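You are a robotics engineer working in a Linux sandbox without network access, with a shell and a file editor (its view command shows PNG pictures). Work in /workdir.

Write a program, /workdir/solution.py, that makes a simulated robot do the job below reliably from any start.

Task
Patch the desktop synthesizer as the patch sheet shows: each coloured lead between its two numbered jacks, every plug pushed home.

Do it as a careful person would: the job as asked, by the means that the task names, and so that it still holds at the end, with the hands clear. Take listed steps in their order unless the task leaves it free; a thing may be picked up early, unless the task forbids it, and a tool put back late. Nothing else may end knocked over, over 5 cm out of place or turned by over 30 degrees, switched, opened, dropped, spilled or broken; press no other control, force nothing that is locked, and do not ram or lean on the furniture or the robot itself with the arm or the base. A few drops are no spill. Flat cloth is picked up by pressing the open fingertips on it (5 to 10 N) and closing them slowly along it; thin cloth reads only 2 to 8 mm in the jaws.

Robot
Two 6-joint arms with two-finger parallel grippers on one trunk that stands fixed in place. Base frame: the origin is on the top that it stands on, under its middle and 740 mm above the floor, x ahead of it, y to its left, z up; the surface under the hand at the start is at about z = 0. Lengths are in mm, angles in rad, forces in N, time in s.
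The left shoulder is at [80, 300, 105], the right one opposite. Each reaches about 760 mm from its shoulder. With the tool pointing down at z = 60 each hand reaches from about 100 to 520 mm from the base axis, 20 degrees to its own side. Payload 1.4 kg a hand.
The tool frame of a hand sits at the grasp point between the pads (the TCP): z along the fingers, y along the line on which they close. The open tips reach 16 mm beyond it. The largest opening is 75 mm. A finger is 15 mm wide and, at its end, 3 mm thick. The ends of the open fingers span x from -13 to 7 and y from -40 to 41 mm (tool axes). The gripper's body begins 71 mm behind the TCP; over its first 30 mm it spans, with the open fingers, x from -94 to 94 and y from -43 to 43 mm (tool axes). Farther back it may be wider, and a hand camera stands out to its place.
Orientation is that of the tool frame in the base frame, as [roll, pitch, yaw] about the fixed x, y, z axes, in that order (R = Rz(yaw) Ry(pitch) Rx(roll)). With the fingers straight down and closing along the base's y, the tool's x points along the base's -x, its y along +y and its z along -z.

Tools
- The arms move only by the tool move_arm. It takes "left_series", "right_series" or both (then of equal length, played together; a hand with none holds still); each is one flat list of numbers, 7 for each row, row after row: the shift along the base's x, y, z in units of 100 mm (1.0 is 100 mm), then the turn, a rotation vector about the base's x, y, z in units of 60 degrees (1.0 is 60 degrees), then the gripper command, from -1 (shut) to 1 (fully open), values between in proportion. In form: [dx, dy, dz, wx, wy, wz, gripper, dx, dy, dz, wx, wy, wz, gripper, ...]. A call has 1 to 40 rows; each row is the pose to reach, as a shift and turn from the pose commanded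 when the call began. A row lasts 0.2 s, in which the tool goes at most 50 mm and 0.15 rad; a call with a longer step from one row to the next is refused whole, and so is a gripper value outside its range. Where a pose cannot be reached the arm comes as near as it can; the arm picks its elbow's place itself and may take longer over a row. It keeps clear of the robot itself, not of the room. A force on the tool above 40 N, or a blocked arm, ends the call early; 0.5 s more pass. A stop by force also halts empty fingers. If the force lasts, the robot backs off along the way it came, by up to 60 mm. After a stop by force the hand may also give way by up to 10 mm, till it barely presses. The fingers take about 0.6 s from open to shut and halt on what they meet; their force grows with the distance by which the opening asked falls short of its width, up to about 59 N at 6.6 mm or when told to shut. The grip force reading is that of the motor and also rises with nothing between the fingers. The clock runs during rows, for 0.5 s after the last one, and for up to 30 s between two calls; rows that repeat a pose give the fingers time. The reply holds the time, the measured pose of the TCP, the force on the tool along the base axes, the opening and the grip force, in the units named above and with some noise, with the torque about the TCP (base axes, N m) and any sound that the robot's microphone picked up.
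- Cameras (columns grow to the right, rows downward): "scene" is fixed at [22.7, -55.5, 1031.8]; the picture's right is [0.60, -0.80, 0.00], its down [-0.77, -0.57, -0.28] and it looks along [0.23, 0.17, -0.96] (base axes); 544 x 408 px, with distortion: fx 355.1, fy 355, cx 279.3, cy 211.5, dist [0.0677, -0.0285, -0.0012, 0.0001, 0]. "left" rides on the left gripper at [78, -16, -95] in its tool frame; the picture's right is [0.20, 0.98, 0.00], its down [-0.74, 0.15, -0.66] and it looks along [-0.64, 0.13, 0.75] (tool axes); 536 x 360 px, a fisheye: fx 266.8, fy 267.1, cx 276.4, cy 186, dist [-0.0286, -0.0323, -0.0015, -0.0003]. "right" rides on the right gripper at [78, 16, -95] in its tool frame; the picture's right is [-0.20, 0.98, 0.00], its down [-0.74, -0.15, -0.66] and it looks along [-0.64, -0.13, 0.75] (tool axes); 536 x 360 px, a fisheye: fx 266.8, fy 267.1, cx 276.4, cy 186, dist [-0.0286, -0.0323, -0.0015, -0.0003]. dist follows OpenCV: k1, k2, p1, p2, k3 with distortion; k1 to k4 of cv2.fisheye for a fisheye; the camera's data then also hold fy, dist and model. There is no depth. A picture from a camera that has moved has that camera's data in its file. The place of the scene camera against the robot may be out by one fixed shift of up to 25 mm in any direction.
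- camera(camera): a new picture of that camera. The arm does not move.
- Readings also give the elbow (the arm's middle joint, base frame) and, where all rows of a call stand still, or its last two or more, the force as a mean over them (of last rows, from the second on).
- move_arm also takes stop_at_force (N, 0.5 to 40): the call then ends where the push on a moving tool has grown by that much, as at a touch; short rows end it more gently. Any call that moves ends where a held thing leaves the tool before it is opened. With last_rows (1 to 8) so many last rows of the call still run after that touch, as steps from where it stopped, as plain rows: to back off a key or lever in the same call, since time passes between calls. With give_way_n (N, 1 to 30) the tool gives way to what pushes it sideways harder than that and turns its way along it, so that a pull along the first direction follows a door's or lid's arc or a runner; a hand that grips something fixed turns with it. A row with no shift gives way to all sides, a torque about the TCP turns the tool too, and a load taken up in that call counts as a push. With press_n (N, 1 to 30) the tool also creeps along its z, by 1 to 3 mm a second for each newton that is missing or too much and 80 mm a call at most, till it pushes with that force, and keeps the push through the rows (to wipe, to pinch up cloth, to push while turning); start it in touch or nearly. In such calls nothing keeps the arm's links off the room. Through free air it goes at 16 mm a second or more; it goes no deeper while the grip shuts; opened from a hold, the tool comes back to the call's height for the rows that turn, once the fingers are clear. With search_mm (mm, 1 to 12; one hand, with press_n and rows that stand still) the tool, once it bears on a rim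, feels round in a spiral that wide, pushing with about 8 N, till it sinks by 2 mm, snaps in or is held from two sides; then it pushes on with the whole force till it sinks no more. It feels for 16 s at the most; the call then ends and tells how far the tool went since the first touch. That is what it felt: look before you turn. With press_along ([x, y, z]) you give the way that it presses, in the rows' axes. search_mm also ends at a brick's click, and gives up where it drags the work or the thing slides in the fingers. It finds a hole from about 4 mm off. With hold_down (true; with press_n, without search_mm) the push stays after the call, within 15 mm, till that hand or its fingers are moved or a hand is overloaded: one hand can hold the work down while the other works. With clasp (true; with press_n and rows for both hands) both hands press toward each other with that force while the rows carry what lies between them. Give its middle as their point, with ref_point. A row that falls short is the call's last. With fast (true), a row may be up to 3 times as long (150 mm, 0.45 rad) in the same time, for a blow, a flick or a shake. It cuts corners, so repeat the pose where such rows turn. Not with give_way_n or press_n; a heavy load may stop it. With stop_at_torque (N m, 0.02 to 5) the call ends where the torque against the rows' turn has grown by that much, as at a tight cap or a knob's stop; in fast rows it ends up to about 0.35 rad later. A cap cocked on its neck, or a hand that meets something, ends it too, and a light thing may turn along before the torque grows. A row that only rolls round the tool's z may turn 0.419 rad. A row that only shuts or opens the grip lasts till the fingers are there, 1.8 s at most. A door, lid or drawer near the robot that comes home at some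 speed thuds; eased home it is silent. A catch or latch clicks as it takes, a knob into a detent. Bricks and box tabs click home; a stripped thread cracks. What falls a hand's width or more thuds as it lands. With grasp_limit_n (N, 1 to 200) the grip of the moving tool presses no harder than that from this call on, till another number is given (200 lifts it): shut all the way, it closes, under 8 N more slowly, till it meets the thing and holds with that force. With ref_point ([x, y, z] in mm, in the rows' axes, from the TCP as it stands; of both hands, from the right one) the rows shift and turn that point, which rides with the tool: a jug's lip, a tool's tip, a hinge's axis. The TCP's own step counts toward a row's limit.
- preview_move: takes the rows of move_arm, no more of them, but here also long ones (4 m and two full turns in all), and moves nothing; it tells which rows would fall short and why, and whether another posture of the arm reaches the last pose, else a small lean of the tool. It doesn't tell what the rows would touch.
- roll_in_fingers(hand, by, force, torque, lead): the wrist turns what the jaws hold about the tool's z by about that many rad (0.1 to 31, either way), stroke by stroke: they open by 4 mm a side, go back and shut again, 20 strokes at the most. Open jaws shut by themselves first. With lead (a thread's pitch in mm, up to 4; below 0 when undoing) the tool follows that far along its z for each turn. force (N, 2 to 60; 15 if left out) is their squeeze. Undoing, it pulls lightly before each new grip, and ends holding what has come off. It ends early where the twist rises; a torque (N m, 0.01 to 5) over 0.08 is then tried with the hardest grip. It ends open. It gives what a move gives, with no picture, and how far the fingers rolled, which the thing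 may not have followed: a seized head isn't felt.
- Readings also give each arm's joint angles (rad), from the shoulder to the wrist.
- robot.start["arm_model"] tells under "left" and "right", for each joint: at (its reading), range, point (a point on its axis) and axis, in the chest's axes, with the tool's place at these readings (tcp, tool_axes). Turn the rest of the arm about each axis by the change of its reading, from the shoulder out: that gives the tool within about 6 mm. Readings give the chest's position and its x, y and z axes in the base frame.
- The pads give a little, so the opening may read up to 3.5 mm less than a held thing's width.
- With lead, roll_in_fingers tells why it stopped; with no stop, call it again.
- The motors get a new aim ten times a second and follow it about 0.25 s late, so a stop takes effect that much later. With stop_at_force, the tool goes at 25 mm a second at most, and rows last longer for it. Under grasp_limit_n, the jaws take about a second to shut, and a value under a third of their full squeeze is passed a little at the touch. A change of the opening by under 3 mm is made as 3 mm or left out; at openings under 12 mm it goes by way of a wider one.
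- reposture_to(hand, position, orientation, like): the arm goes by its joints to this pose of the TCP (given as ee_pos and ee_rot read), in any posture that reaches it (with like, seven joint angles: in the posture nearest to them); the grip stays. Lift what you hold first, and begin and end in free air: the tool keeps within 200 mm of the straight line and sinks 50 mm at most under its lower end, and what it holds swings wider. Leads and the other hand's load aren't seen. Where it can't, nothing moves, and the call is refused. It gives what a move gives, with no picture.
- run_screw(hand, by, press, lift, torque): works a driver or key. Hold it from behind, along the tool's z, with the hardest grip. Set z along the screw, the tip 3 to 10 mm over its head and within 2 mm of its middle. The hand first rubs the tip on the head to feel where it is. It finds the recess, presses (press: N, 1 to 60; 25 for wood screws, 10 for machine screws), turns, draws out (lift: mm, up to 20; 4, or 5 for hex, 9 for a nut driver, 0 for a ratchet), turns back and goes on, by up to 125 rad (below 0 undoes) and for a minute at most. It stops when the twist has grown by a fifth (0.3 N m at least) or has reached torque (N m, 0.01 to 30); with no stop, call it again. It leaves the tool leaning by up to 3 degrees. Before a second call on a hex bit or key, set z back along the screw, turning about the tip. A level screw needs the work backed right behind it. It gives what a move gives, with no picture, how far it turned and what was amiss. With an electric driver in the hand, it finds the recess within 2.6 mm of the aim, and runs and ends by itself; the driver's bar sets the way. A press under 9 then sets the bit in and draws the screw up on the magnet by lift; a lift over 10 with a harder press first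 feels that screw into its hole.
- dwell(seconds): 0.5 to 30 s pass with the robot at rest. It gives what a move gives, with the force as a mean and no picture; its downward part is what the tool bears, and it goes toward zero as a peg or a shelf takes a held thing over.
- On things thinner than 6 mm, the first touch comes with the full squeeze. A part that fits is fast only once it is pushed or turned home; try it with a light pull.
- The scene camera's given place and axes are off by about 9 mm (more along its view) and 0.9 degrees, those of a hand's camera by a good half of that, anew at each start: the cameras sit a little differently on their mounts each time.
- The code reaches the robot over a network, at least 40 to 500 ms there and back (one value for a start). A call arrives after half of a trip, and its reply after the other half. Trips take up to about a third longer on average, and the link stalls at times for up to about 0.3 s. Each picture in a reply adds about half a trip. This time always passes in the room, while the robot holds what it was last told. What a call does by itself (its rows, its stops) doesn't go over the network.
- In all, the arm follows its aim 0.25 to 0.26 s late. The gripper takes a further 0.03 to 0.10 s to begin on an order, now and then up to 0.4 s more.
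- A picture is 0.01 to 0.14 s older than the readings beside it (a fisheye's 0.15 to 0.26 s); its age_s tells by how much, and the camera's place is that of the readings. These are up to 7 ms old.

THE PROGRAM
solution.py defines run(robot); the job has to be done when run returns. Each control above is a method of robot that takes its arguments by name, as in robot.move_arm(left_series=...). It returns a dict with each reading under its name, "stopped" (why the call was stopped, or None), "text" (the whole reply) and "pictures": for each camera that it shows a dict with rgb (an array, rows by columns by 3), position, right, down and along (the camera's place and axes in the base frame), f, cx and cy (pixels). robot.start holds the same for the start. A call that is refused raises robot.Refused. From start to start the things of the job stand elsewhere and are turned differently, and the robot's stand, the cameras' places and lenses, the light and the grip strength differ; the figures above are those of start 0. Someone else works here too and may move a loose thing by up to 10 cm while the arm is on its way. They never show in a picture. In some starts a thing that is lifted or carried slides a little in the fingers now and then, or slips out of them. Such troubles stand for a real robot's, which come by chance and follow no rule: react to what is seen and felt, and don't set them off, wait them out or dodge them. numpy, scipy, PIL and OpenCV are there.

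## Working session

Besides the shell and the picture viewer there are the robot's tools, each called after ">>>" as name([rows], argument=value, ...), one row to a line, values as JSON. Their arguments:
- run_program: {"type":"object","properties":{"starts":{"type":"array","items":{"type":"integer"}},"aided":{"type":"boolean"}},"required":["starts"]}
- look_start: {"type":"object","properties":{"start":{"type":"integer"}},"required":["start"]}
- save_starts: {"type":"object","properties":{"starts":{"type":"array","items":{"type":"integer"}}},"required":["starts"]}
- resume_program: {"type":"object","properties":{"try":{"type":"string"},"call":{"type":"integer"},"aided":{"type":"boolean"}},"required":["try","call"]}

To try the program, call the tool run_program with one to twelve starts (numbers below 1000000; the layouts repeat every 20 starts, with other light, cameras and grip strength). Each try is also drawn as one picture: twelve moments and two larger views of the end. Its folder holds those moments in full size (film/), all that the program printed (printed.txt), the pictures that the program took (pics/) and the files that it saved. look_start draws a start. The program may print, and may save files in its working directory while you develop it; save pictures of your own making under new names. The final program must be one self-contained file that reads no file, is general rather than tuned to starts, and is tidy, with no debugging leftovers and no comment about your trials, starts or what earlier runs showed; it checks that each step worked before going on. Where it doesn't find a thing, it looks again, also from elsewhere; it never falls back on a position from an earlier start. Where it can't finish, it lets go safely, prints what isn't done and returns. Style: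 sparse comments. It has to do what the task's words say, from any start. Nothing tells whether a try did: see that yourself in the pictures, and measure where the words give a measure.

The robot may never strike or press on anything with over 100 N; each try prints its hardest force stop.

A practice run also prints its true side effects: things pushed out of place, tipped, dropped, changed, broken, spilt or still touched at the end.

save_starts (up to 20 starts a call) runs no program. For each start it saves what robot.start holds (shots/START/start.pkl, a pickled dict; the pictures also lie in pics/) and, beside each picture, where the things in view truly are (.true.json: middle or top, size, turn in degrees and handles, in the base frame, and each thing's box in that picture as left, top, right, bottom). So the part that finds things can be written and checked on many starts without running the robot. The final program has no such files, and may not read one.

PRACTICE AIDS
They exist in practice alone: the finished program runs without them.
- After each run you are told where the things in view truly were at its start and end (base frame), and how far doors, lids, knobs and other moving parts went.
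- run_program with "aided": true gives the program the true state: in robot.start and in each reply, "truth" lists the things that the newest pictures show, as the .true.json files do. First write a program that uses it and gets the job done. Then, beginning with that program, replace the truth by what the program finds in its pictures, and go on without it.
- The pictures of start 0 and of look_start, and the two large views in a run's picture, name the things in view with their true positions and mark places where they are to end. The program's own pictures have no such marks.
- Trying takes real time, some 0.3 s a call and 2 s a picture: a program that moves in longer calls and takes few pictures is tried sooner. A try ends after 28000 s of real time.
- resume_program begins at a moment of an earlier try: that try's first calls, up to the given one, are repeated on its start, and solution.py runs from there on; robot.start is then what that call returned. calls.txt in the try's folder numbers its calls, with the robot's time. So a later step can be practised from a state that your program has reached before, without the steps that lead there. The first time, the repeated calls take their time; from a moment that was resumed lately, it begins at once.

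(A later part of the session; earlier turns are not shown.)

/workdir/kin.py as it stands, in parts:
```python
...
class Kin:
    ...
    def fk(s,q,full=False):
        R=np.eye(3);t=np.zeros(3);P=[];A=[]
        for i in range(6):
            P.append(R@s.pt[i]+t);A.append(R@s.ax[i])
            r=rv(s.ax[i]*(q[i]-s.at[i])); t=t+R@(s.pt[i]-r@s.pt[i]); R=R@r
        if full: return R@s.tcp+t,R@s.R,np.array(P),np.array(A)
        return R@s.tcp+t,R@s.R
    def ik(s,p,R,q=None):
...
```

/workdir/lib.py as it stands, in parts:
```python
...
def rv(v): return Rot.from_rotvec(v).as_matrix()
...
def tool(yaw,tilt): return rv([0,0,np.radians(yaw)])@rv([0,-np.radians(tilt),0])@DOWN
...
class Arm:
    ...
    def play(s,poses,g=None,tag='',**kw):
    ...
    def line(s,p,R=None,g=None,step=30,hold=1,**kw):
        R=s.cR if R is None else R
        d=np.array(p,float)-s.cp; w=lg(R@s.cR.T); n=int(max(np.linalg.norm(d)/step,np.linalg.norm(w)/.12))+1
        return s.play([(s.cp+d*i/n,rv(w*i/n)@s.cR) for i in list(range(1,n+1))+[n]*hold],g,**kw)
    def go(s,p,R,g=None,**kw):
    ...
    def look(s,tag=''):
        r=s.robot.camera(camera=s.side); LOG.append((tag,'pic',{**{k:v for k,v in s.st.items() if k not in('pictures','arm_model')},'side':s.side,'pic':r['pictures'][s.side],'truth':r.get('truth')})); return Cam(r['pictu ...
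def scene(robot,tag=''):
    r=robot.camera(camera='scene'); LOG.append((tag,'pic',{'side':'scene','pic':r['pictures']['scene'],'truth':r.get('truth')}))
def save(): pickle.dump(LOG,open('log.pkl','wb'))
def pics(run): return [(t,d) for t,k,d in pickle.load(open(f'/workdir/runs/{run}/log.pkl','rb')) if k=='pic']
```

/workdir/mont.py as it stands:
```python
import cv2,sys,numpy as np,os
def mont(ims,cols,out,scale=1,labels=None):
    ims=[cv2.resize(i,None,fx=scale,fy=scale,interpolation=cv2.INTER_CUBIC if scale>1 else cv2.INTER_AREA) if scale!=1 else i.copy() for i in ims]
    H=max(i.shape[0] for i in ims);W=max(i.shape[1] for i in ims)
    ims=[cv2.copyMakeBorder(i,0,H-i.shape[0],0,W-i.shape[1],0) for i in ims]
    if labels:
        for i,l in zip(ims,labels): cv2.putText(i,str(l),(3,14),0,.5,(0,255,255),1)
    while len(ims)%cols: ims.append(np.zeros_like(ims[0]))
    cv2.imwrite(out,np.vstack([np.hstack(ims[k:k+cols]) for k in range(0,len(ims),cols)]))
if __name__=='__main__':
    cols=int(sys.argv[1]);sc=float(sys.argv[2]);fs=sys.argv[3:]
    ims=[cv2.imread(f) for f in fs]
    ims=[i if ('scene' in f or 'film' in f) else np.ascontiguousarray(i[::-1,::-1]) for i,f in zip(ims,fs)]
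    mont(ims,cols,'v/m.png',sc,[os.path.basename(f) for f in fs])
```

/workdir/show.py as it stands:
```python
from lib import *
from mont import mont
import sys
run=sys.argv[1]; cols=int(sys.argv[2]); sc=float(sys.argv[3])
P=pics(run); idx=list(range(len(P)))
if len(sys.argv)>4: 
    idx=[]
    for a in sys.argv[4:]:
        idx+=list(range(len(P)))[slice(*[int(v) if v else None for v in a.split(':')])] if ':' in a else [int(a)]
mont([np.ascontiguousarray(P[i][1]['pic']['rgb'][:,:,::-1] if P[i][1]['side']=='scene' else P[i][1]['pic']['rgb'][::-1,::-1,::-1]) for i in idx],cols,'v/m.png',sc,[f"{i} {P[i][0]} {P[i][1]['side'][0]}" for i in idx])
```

View /workdir/v/m.png

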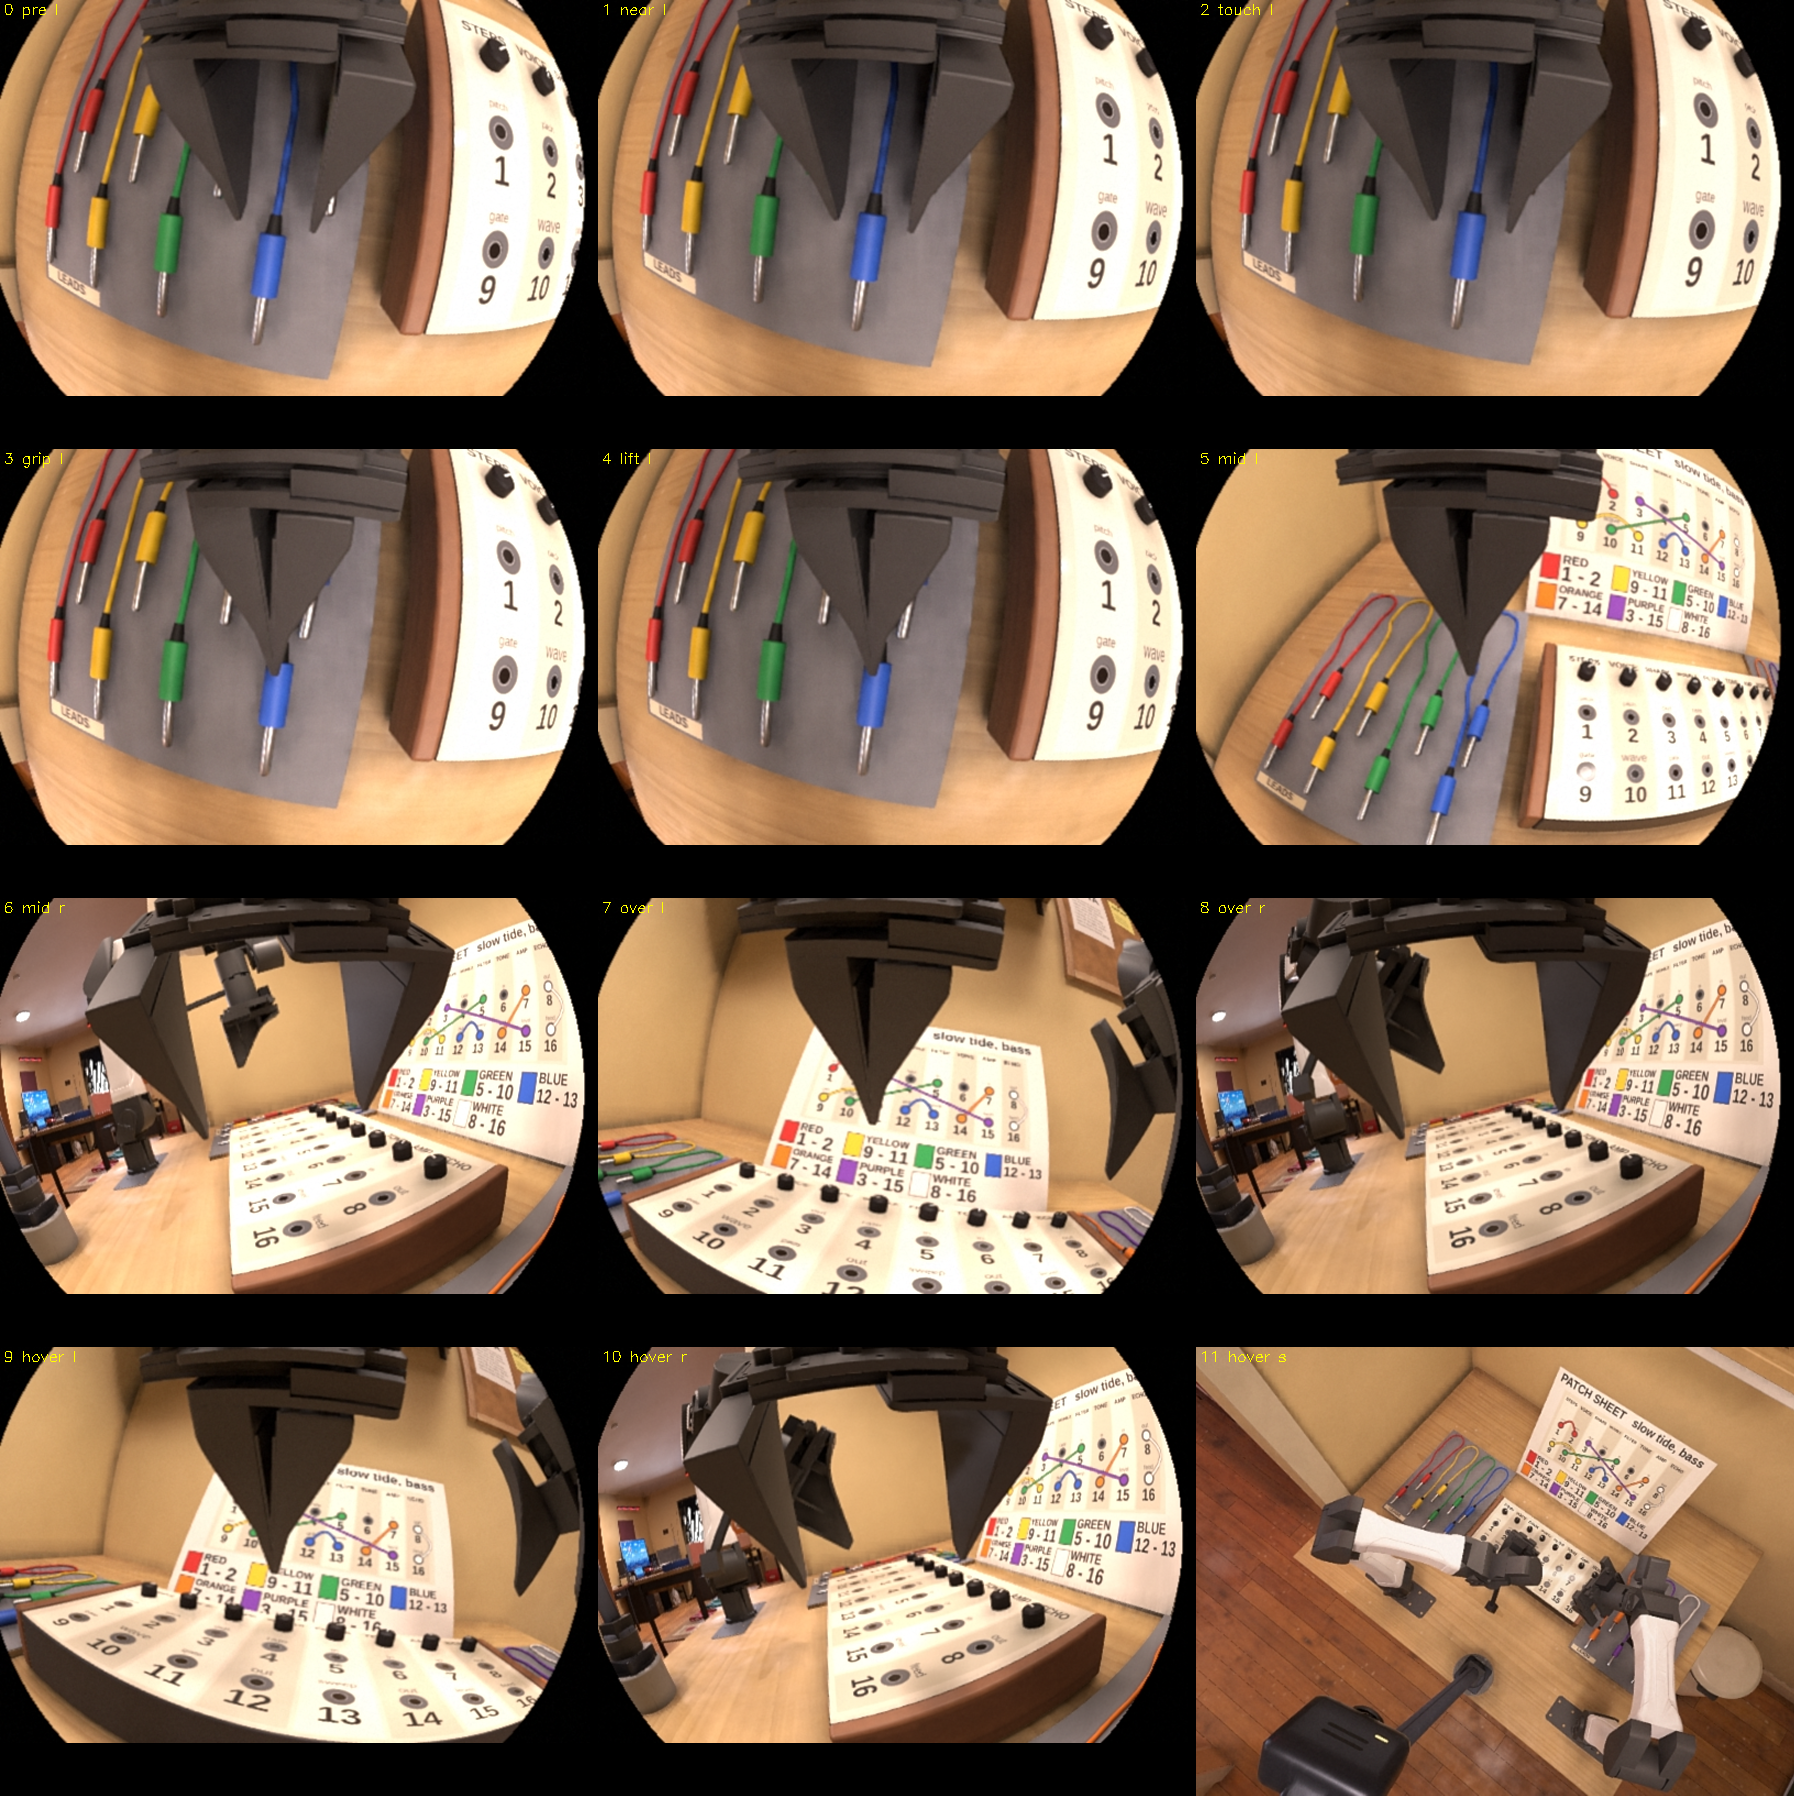

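```bash
cd /workdir; cat > solution.py <<'EOF'
import sys; sys.path.insert(0,'/workdir')
from lib import *
def run(robot):
    st=dict(robot.start); L=Arm(robot,'left',st); R=Arm(robot,'right',st)
    off=np.radians([-0.38,0.62,0.58,1.1,-1.04,0.38])
    def rd(p,Rr):
        q,e=L.k.ik(np.array(p,float),Rr,L.q()); 
        if e>1: print('unreach',e)
        return L.k.fk(q-off)
    try:
        R.go([250,-70,130],tool(90,40),1,tag='see')
        T=tool(0,-25); G=np.array([273,298,15.]); P=G-9*T[:,2]
        L.go(*rd(P+[0,0,25],T),-.15,tag='pre'); L.look('pre')
        L.line(*rd(P+[0,0,-20],T),step=3,hold=0,stop_at_force=6,tag='touch'); L.look('touch')
        L.line(L.cp,g=-1,hold=4,tag='grip'); L.look('grip')
        L.line(L.cp+[0,0,40],tag='lift'); L.look('lift')
        T2=tool(0,65); J=np.array([339.3-53-22,50.9+42,49.5])
        L.go(*rd([290,280,140],tool(0,5)),tag='mid'); L.look('mid')
        L.go(*rd(J+[0,0,49+15]-9*T2[:,2],T2),tag='over'); L.look('over'); R.look('over')
        L.line(L.cp+[0,0,-35],step=3,hold=0,stop_at_force=6,grasp_limit_n=15,tag='touch'); L.look('touch'); R.look('touch')
        p,Rr=L.cp,L.cR; G=p+9*Rr[:,2]
        for k in range(2):
            p,Rr=L.cp,L.cR; G=p+9*Rr[:,2]
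            poses=[]
            for a in np.linspace(0,20,8)[1:]:
                Q=rv([0,np.radians(a),0])@Rr; poses.append((G-9*Q[:,2],Q))
            L.play(poses,tag='pivot',press_n=6,press_along=[0,0,-1]); L.look('pivot'); R.look('pivot')
        L.line(L.cp+[0,0,20],grasp_limit_n=200,tag='up');  L.look('up'); R.look('up'); scene(robot,'hover')
    finally: save()
EOF
```

```text
(no output)
```

>>> run_program(starts=[0])

```text
start 0: the program ran to its end; ended at 26 s after 27 calls; force stops 0; side effects: syn blue a is still touched; picture: runs/005_start0/film.png
truly, at the start (base frame, mm): red patch lead middle [424.0, 465.0, 11.0]; red patch plug middle [260.0, 475.0, 15.0], turned 90.0 degrees; red patch plug middle [335.0, 449.0, 15.0], turned 90.0 degrees; yellow patch lead middle [424.0, 407.0, 11.0]; yellow patch plug middle [260.0, 417.0, 15.0], turned 90.0 degrees; yellow patch plug middle [335.0, 391.0, 15.0], turned 90.0 degrees; green patch lead middle [424.0, 349.0, 11.0]; green patch plug middle [260.0, 359.0, 15.0], turned 90.0 degrees; green patch plug middle [335.0, 333.0, 15.0], turned 90.0 degrees; blue patch lead middle [424.0, 291.0, 11.0]; blue patch plug middle [260.0, 301.0, 15.0], turned 90.0 degrees; blue patch plug middle [335.0, 275.0, 15.0], turned 90.0 degrees; orange patch lead middle [424.0, -195.0, 11.0]; orange patch plug middle [260.0, -185.0, 15.0], turned 90.0 degrees; orange patch plug middle [335.0, -211.0, 15.0], turned 90.0 degrees; purple patch lead middle [424.0, -265.0, 11.0]
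truly, at the end (base frame, mm): red patch lead middle [424.0, 465.0, 11.0]; red patch plug middle [260.0, 475.0, 15.0], turned 90.0 degrees; red patch plug middle [335.0, 449.0, 15.0], turned 90.0 degrees; yellow patch lead middle [424.0, 407.0, 11.0]; yellow patch plug middle [260.0, 417.0, 15.0], turned 90.0 degrees; yellow patch plug middle [335.0, 391.0, 15.0], turned 90.0 degrees; green patch lead middle [424.0, 349.0, 11.0]; green patch plug middle [260.0, 359.0, 15.0], turned 90.0 degrees; green patch plug middle [335.0, 333.0, 15.0], turned 90.0 degrees; blue patch lead middle [401.0, 180.0, 61.0]; blue patch plug middle [249.0, 98.0, 69.0], turned 96.0 degrees; blue patch plug middle [332.0, 258.0, 15.0], turned -98.0 degrees; orange patch lead middle [424.0, -195.0, 11.0]; orange patch plug middle [260.0, -185.0, 15.0], turned 90.0 degrees; orange patch plug middle [335.0, -211.0, 15.0], turned 90.0 degrees; purple patch lead middle [424.0, -265.0, 11.0]
see right t 3.6 p [253.2 -70.7 130.3] err [ 3.2 -0.7  0.3] [-0.58  0.38 -0.61] F [2.0, 0.4, 0.1] w 74.9 0.1 None []
pre left t 5.3 p [285.5 298.8  48.3] err [ 1.17 -0.98 -0.34] [-0.23  0.51  0.29] F [3.6, 0.1, -0.4] w 31.8 0.1 None []
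touch left t 8.7 p [286.8 298.4  24.1] err [ 1.61 -1.37 20.64] [-0.24 -0.29  0.29] F [1.2, -0.4, 0.8] w 31.8 0.1 stopped in row 13 (left hand): the force on the tool changed by as much as was asked; the commanded pose now lies on the row's line, as far along as the tool got ["stopped in row 13 (left hand): the force on the tool changed by as much as was asked; the commanded pose now lies on the row's line, as far along as the tool got"]
grip left t 10.7 p [286.5 298.8  24.2] err [-0.3  0.4  0.1] [ 0.16  0.11 -0.29] F [1.7, 0.1, 0.3] w 12.6 59.0 None []
lift left t 12.1 p [284.1 298.9  59.3] err [-2.7  0.5 -4.8] [ 0.17  0.91 -0.24] F [-1.2, 0.6, -2.1] w 12.6 59.3 None []
mid left t 14.1 p [297.2 282.7 145.4] err [0.54 1.48 1.07] [-0.    0.66 -0.38] F [4.2, 0.9, 1.3] w 12.6 59.3 None []
over left t 17.2 p [254.5  89.2 125.6] err [-3.43  0.7  -1.05] [1.11 1.18 0.13] F [1.2, -0.7, 0.7] w 12.6 59.1 None []
touch left t 19.9 p [261.   88.4 121.7] err [ 3.07 -0.1  30.05] [-1.13 -1.97  1.5 ] F [0.3, 0.5, -0.9] w 12.9 18.2 stopped in row 8 (left hand): the force on the tool changed by as much as was asked; the commanded pose now lies on the row's line, as far along as the tool got ["stopped in row 8 (left hand): the force on the tool changed by as much as was asked; the commanded pose now lies on the row's line, as far along as the tool got"]
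pivot left t 22.2 p [273.9  87.8 119.1] err [11.27 -0.6  -5.26] [-1.28 -4.59  1.43] F [0.3, 2.3, 2.5] w 12.9 18.3 None []
pivot left t 24.6 p [268.8  87.5  86.9] err [ -7.38  -0.3  -34.33] [ 0.22  2.58 -1.58] F [-1.8, 2.7, 0.3] w 12.9 17.9 None []
up left t 25.9 p [263.   92.   96.4] err [ -5.8   4.5 -10.5] [ 1.26  2.2  -0.24] F [0.1, 0.8, -2.3] w 12.6 59.3 None []
```

```bash
cd /workdir; python3 show.py $(ls runs | tail -1) 4 .9
```

```text
(no output)
```

View /workdir/v/m.png

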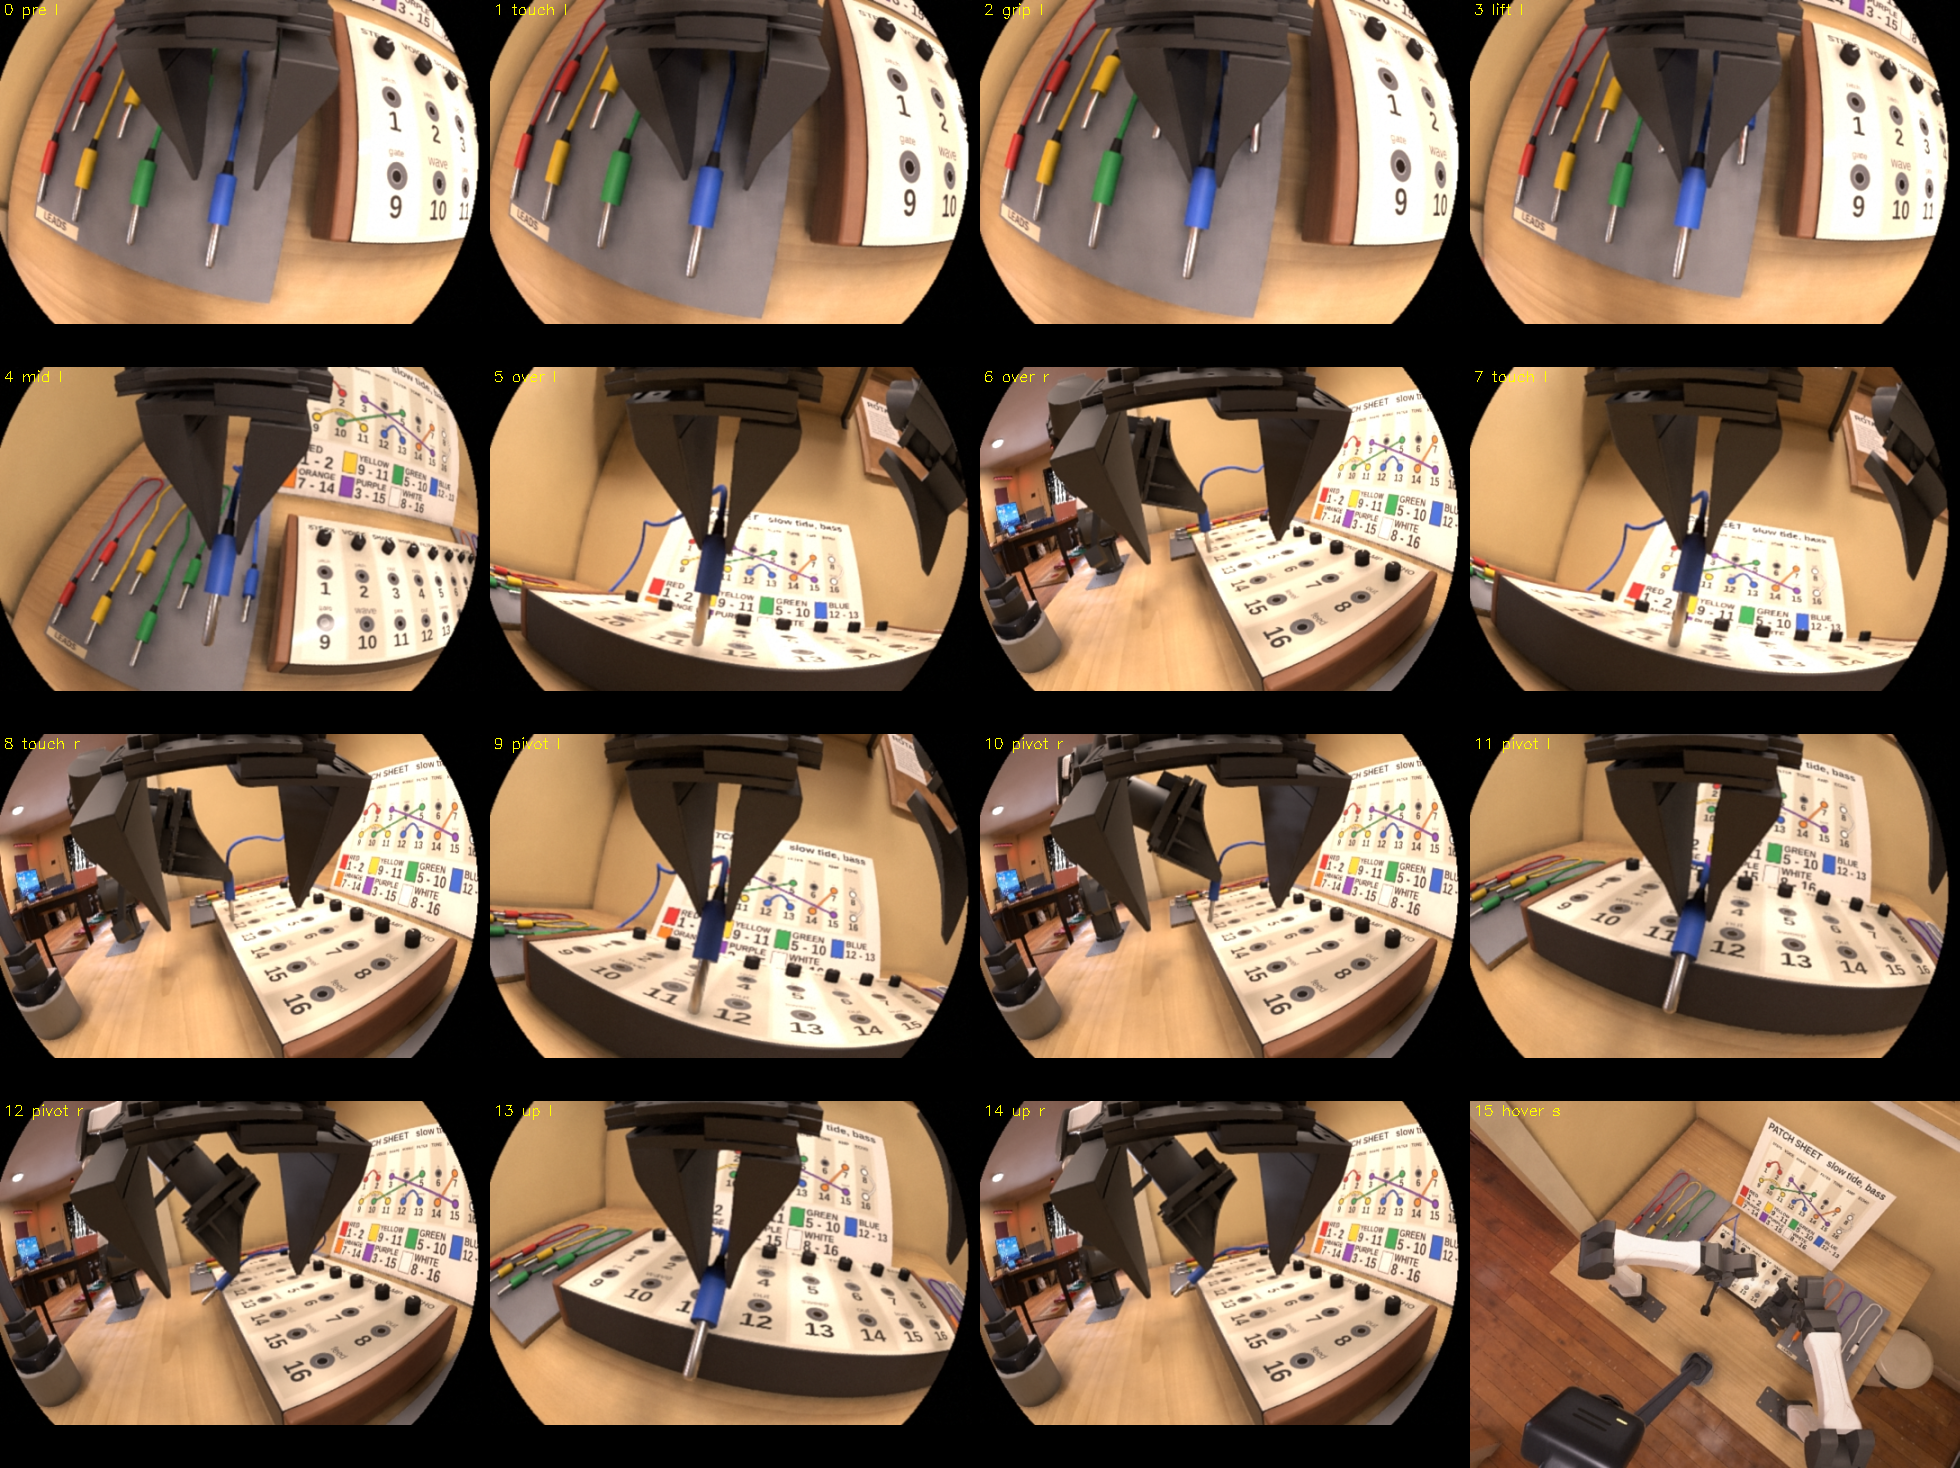

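```bash
cd /workdir
python3 -c "
from lib import *
from mont import mont
P=pics('005_start0')
ims=[P[i][1]['pic']['rgb'][::-1,::-1,::-1][150:330,190:300] for i in (1,2,4,9,13)]
mont(ims,5,'v/m.png',3.5)
"
```

```text
(no output)
```

View /workdir/v/m.png

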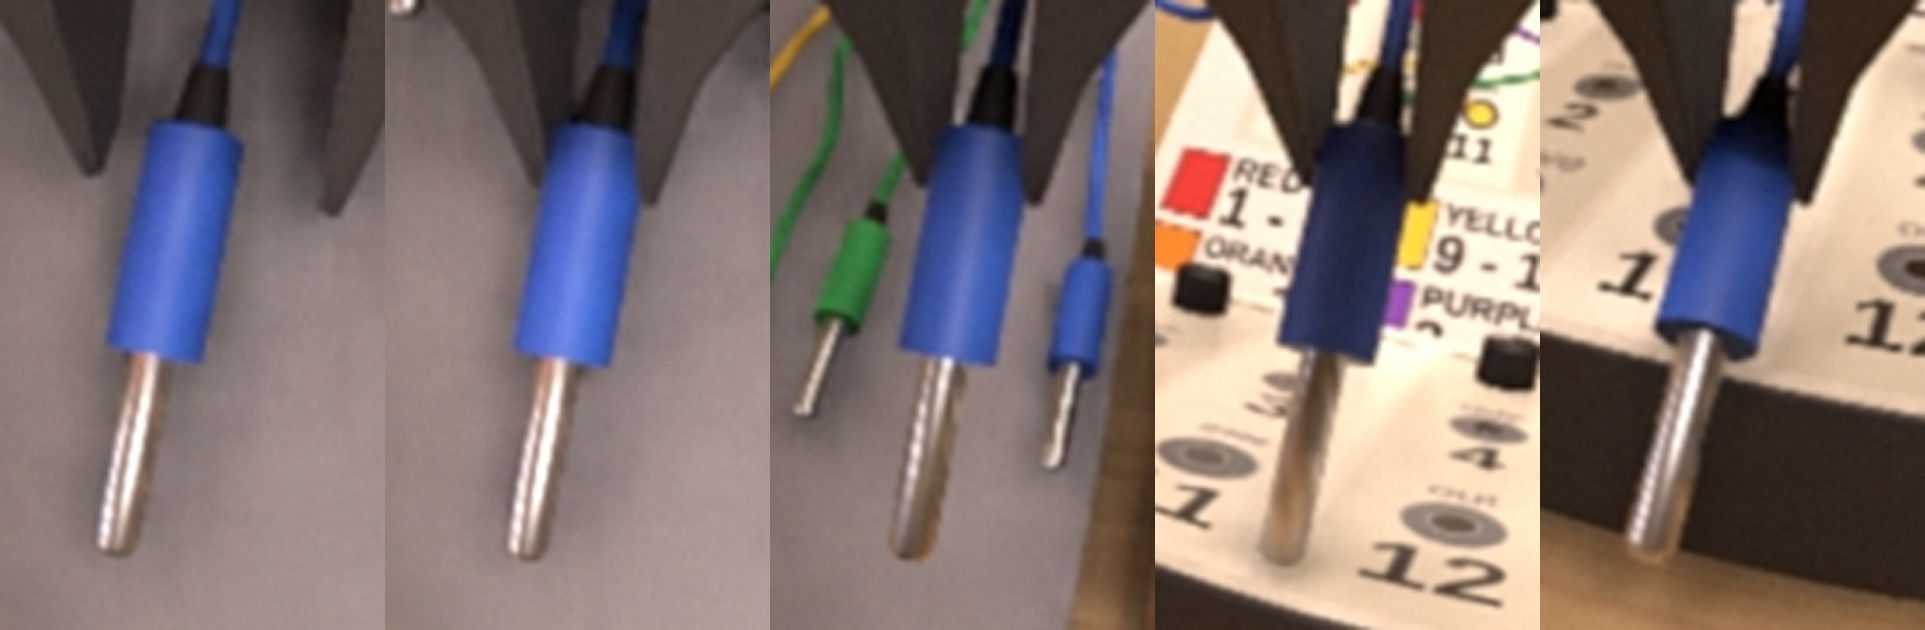

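```bash
cd /workdir; cat > solution.py <<'EOF'
import sys; sys.path.insert(0,'/workdir')
from lib import *
def run(robot):
    st=dict(robot.start); L=Arm(robot,'left',st); R=Arm(robot,'right',st)
    off=np.radians([-0.38,0.62,0.58,1.1,-1.04,0.38])
    def rd(p,Rr):
        q,e=L.k.ik(np.array(p,float),Rr,L.q()); 
        if e>1: print('unreach',e)
        return L.k.fk(q-off)
    try:
        R.go([250,-70,130],tool(90,40),1,tag='see')
        T=tool(0,-28); G=np.array([265,298,15.]); P=G-9*T[:,2]
        L.go(*rd(P+[0,0,25],T),-.15,tag='pre')
        L.line(*rd(P+[0,0,-20],T),step=3,hold=0,stop_at_force=6,tag='touch'); L.look('touch')
        L.line(L.cp,g=-1,hold=4,tag='grip'); L.look('grip')
        L.line(L.cp+[0,0,40],tag='lift')
        T2=tool(0,72); J=np.array([339.3-53-15,50.9+42,49.5]); Ln=50
        L.go(*rd([290,280,140],tool(0,5)),tag='mid')
        def at(tau,lean,dz=0):
            T=tool(0,tau); a=np.radians(lean)
            return rd(J+[-Ln*np.sin(a),0,Ln*np.cos(a)+dz]-9*T[:,2],T)
        L.go(*at(72,10,15),tag='over'); L.look('over'); R.look('over')
        L.line(L.cp,hold=2,grasp_limit_n=6,tag='light')
        L.line(L.cp+[0,0,-35],step=3,hold=0,stop_at_force=3,tag='touch'); L.look('touch'); R.look('touch')
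        d=L.cp-at(72,10)[0]; print('d',d)
        for k in range(2):
            poses=[]
            for a in np.linspace(0,.5,6)[1:]+.5*k:
                p,Q=at(72-12*a,10+28*a,-4); poses.append((p+d,Q))
            L.play(poses,tag='pivot'); L.look('pivot'); R.look('pivot')
        L.line(L.cp,hold=2,grasp_limit_n=200,tag='firm')
        L.line(L.cp+[0,0,25],tag='up');  L.look('up'); R.look('up')
        J=np.array([339.3-53,50.9+21,49.5])
        L.go(*at(22,0,12),tag='hover');  L.look('hover'); R.look('hover'); scene(robot,'hover')
    finally: save()
EOF
```

```text
(no output)
```

>>> run_program(starts=[0])

```text
start 0: the program ran to its end; ended at 29 s after 29 calls; force stops 0; side effects: syn blue a is still touched; picture: runs/006_start0/film.png
truly, at the start (base frame, mm): red patch lead middle [424.0, 465.0, 11.0]; red patch plug middle [260.0, 475.0, 15.0], turned 90.0 degrees; red patch plug middle [335.0, 449.0, 15.0], turned 90.0 degrees; yellow patch lead middle [424.0, 407.0, 11.0]; yellow patch plug middle [260.0, 417.0, 15.0], turned 90.0 degrees; yellow patch plug middle [335.0, 391.0, 15.0], turned 90.0 degrees; green patch lead middle [424.0, 349.0, 11.0]; green patch plug middle [260.0, 359.0, 15.0], turned 90.0 degrees; green patch plug middle [335.0, 333.0, 15.0], turned 90.0 degrees; blue patch lead middle [424.0, 291.0, 11.0]; blue patch plug middle [260.0, 301.0, 15.0], turned 90.0 degrees; blue patch plug middle [335.0, 275.0, 15.0], turned 90.0 degrees; orange patch lead middle [424.0, -195.0, 11.0]; orange patch plug middle [260.0, -185.0, 15.0], turned 90.0 degrees; orange patch plug middle [335.0, -211.0, 15.0], turned 90.0 degrees; purple patch lead middle [424.0, -265.0, 11.0]
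truly, at the end (base frame, mm): red patch lead middle [424.0, 465.0, 11.0]; red patch plug middle [260.0, 475.0, 15.0], turned 90.0 degrees; red patch plug middle [335.0, 449.0, 15.0], turned 90.0 degrees; yellow patch lead middle [424.0, 407.0, 11.0]; yellow patch plug middle [260.0, 417.0, 15.0], turned 90.0 degrees; yellow patch plug middle [335.0, 391.0, 15.0], turned 90.0 degrees; green patch lead middle [424.0, 349.0, 11.0]; green patch plug middle [260.0, 359.0, 15.0], turned 90.0 degrees; green patch plug middle [335.0, 333.0, 15.0], turned 90.0 degrees; blue patch lead middle [404.0, 176.0, 104.0]; blue patch plug middle [282.0, 76.0, 103.0], turned 100.0 degrees; orange patch lead middle [424.0, -195.0, 11.0]; orange patch plug middle [260.0, -185.0, 15.0], turned 90.0 degrees; orange patch plug middle [335.0, -211.0, 15.0], turned 90.0 degrees; purple patch lead middle [424.0, -265.0, 11.0]; purple patch plug middle [335.0, -281.0, 15.0], turned 90.0 degrees
see right t 3.6 p [253.2 -70.7 130.3] err [ 3.2 -0.7  0.3] [-0.58  0.38 -0.61] F [2.0, 0.4, 0.1] w 74.9 0.1 None []
pre left t 5.3 p [278.3 298.5  47.7] err [ 1.71 -1.33 -0.31] [-0.41  0.32  0.4 ] F [3.6, 0.0, -0.5] w 31.8 0.1 None []
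touch left t 8.5 p [279.2 297.9  23.9] err [ 1.76 -1.92 21.07] [-0.32 -0.48  0.24] F [0.7, -0.9, 1.7] w 31.8 0.0 stopped in row 13 (left hand): the force on the tool changed by as much as was asked; the commanded pose now lies on the row's line, as far along as the tool got ["stopped in row 13 (left hand): the force on the tool changed by as much as was asked; the commanded pose now lies on the row's line, as far along as the tool got"]
grip left t 10.5 p [279.1 298.7  24. ] err [-0.1  0.8  0.1] [ 0.11  0.11 -0.05] F [-0.2, -0.1, 0.5] w 12.6 58.4 None []
lift left t 11.9 p [277.3 298.7  59. ] err [-1.9  0.8 -4.9] [ 0.02  1.2  -0.  ] F [0.6, -0.6, -2.3] w 12.6 59.0 None []
mid left t 13.8 p [297.2 283.  145.5] err [0.55 1.78 1.17] [ 0.    0.95 -0.27] F [3.1, 1.0, 2.0] w 12.6 58.7 None []
over left t 17.0 p [251.4  89.7 123.6] err [-3.76  0.85 -2.17] [1.23 1.38 0.17] F [0.8, -1.4, 0.6] w 12.6 58.9 None []
light left t 18.5 p [251.7  89.  123.8] err [-3.46  0.15 -1.97] [0.62 1.12 0.15] F [-0.9, -3.2, 0.7] w 13.3 10.1 None []
touch left t 20.1 p [251.6  89.4 115.2] err [-3.56  0.55 24.43] [0.12 0.91 0.  ] F [0.8, 1.4, -1.0] w 13.3 10.0 stopped in row 5 (left hand): the force on the tool changed by as much as was asked; the commanded pose now lies on the row's line, as far along as the tool got ["stopped in row 5 (left hand): the force on the tool changed by as much as was asked; the commanded pose now lies on the row's line, as far along as the tool got"]
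d [-3.62  0.89  4.5 ]
pivot left t 22.1 p [244.5  91.6 113.7] err [3.76 3.   5.46] [-0.16 -1.65  0.85] F [2.8, 5.5, -1.2] w 13.3 10.3 None []
pivot left t 24.0 p [234.9  89.5 110.2] err [3.74 1.44 7.68] [-0.37 -2.09  0.72] F [1.2, 3.6, -2.1] w 13.3 9.9 None []
firm left t 25.6 p [232.3  91.5 105.2] err [1.14 3.44 2.68] [ 0.77 -1.05  0.65] F [0.8, 2.6, -1.2] w 12.6 58.4 None []
up left t 26.6 p [233.1  90.6 126.4] err [ 1.94  2.54 -1.12] [ 1.53 -0.63  0.62] F [0.9, 1.5, -3.4] w 12.6 58.9 None []
hover left t 28.9 p [287.9  70.3 130.5] err [-0.3   2.73  3.41] [ 0.25 -0.71 -0.04] F [-4.4, 3.5, -3.2] w 12.6 58.6 None []
```

```bash
cd /workdir; python3 show.py $(ls runs | tail -1) 4 .9 1:
```

```text
(no output)
```

View /workdir/v/m.png

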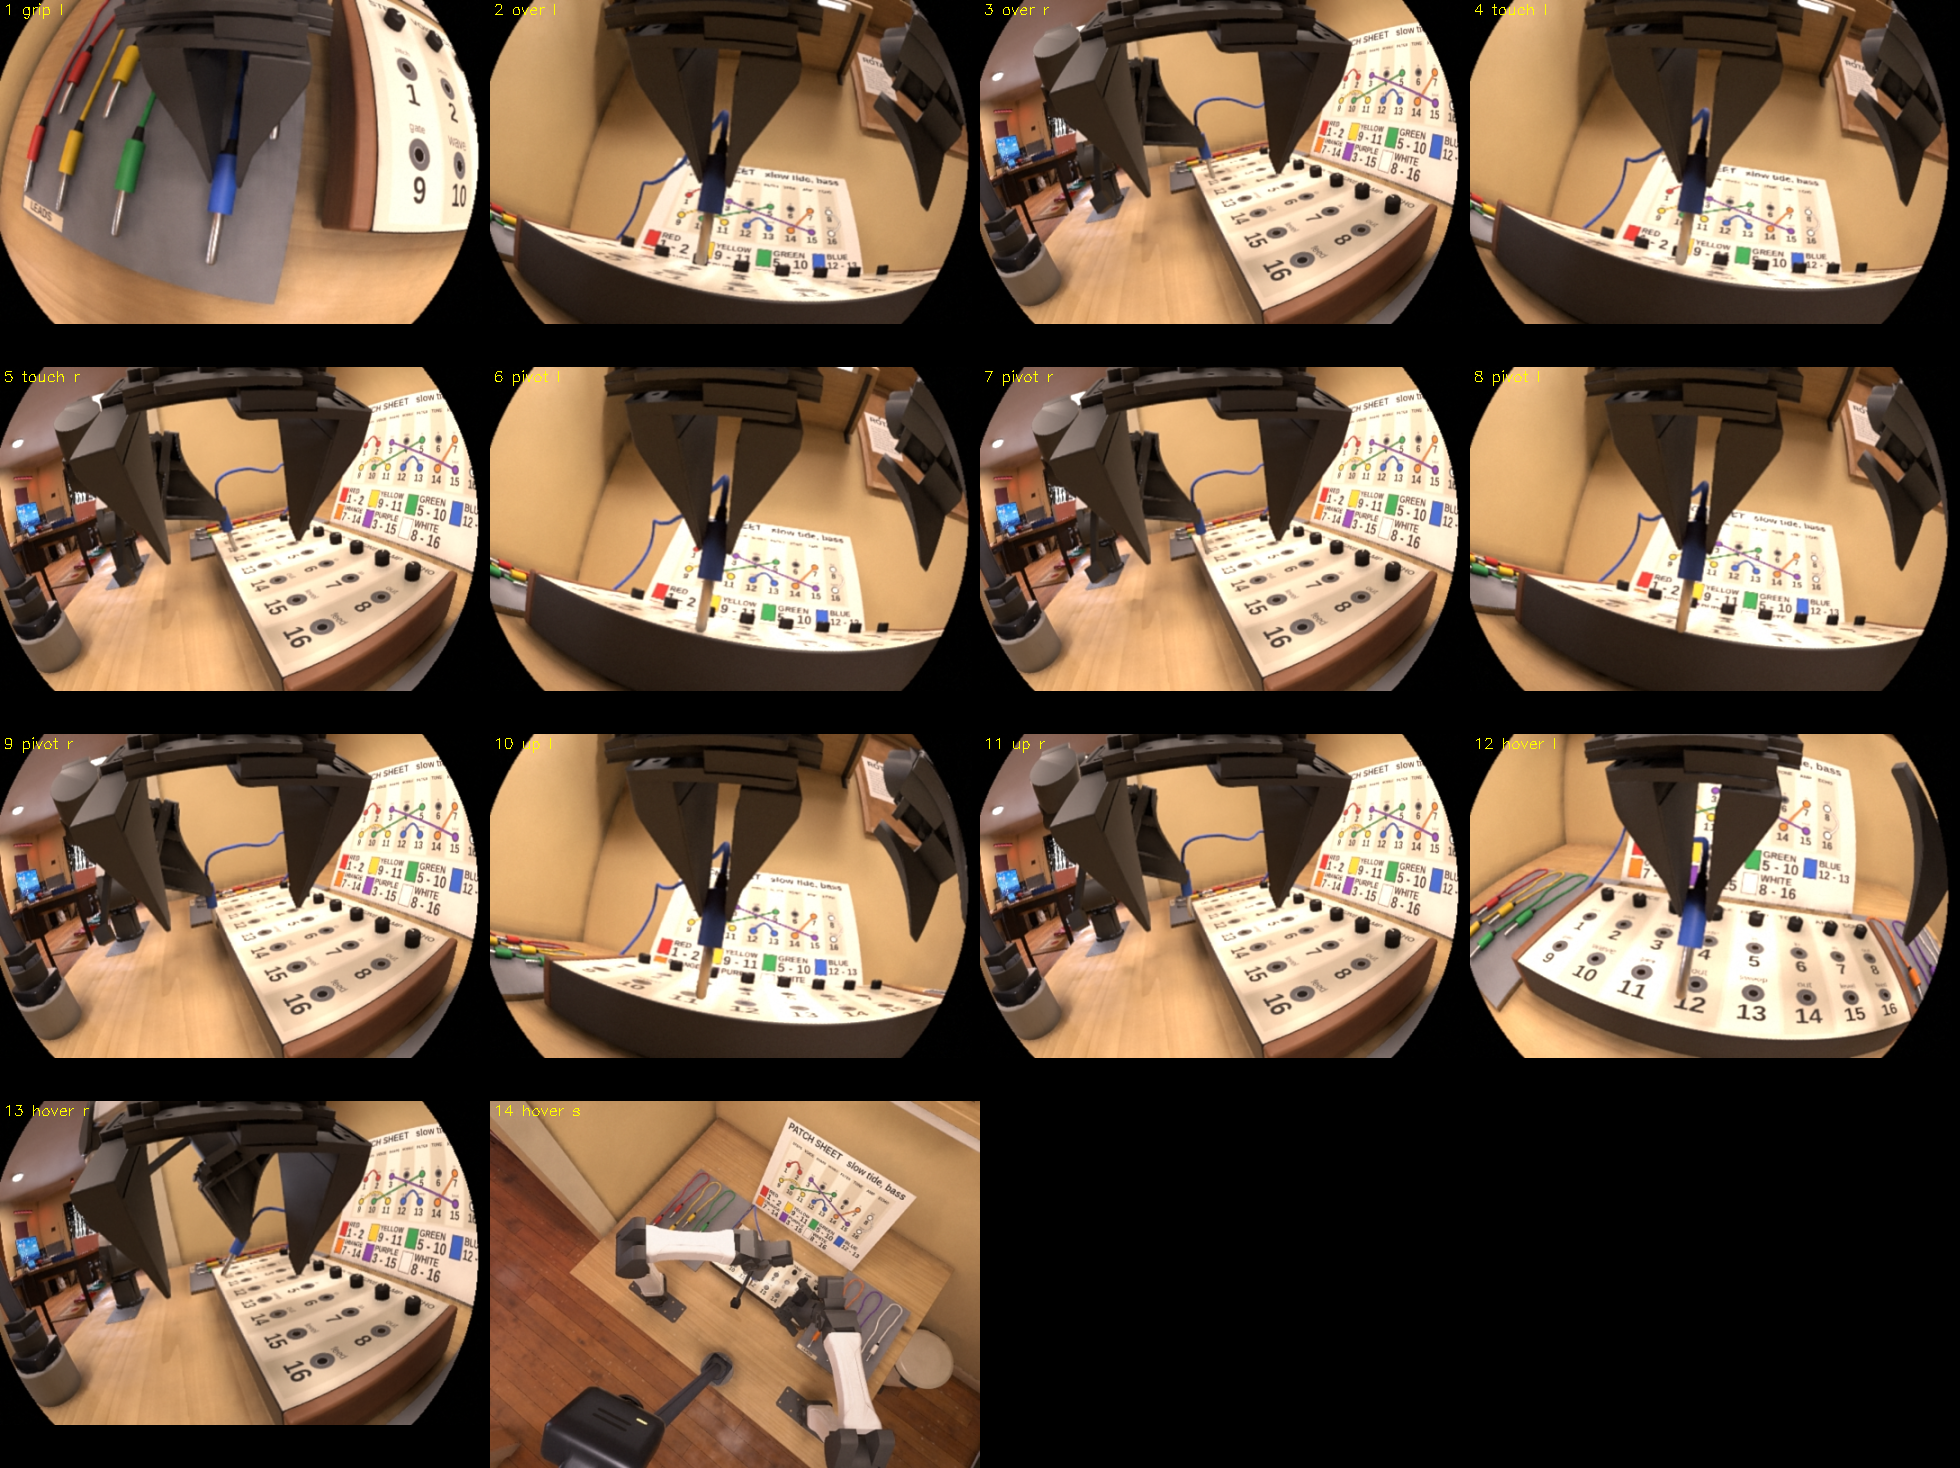

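```bash
cd /workdir; cat > solution.py <<'EOF'
import sys; sys.path.insert(0,'/workdir')
from lib import *
def run(robot):
    st=dict(robot.start); L=Arm(robot,'left',st); R=Arm(robot,'right',st)
    off=np.radians([-0.38,0.62,0.58,1.1,-1.04,0.38])
    def rd(p,Rr):
        q,e=L.k.ik(np.array(p,float),Rr,L.q()); 
        if e>1: print('unreach',e)
        return L.k.fk(q-off)
    try:
        R.go([190,40,110],tool(75,55),1,tag='see')
        T=tool(0,-20); G=np.array([265,298,15.]); P=G-9*T[:,2]
        L.go(*rd(P+[0,0,25],T),-.15,tag='pre')
        L.line(*rd(P+[0,0,-20],T),step=3,hold=0,stop_at_force=6,tag='touch')
        L.line(L.cp,g=-1,hold=4,tag='grip'); L.look('grip')
        L.line(L.cp+[0,0,40],tag='lift')
        J=np.array([275,243,36.]); Ln=50
        def at(tau,lean,dy=0,yaw=90):
            T=tool(yaw,tau); a=np.radians(lean)
            return rd(J+[0,-Ln*np.sin(a)+dy,Ln*np.cos(a)]-9*T[:,2],T)
        L.go(*rd([280,300,100],tool(45,10)),tag='mid')
        L.go(*at(25,-45,10),tag='over'); L.look('over'); R.look('over')
        L.line(L.cp,hold=2,grasp_limit_n=3,tag='light');L.look('light')
        for k in range(3):
            poses=[]
            for a in np.linspace(0,1/3,5)[1:]+k/3:
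                poses.append(at(25,-45+50*a,-4))
            L.play(poses,tag='pivot'); L.look('pivot'); R.look('pivot')
        L.line(L.cp,hold=2,grasp_limit_n=200,tag='firm')
        L.line(L.cp+[0,10,0],tag='off');L.line(L.cp+[0,0,40],tag='up');  L.look('up'); R.look('up')
        R.go([250,-70,130],tool(90,40),1,tag='see')
        J=np.array([339.3-53,50.9+21,49.5+12])
        L.go(*at(20,0,0,0),tag='hover');  L.look('hover'); R.look('hover'); scene(robot,'hover')
    finally: save()
EOF
```

```text
(no output)
```

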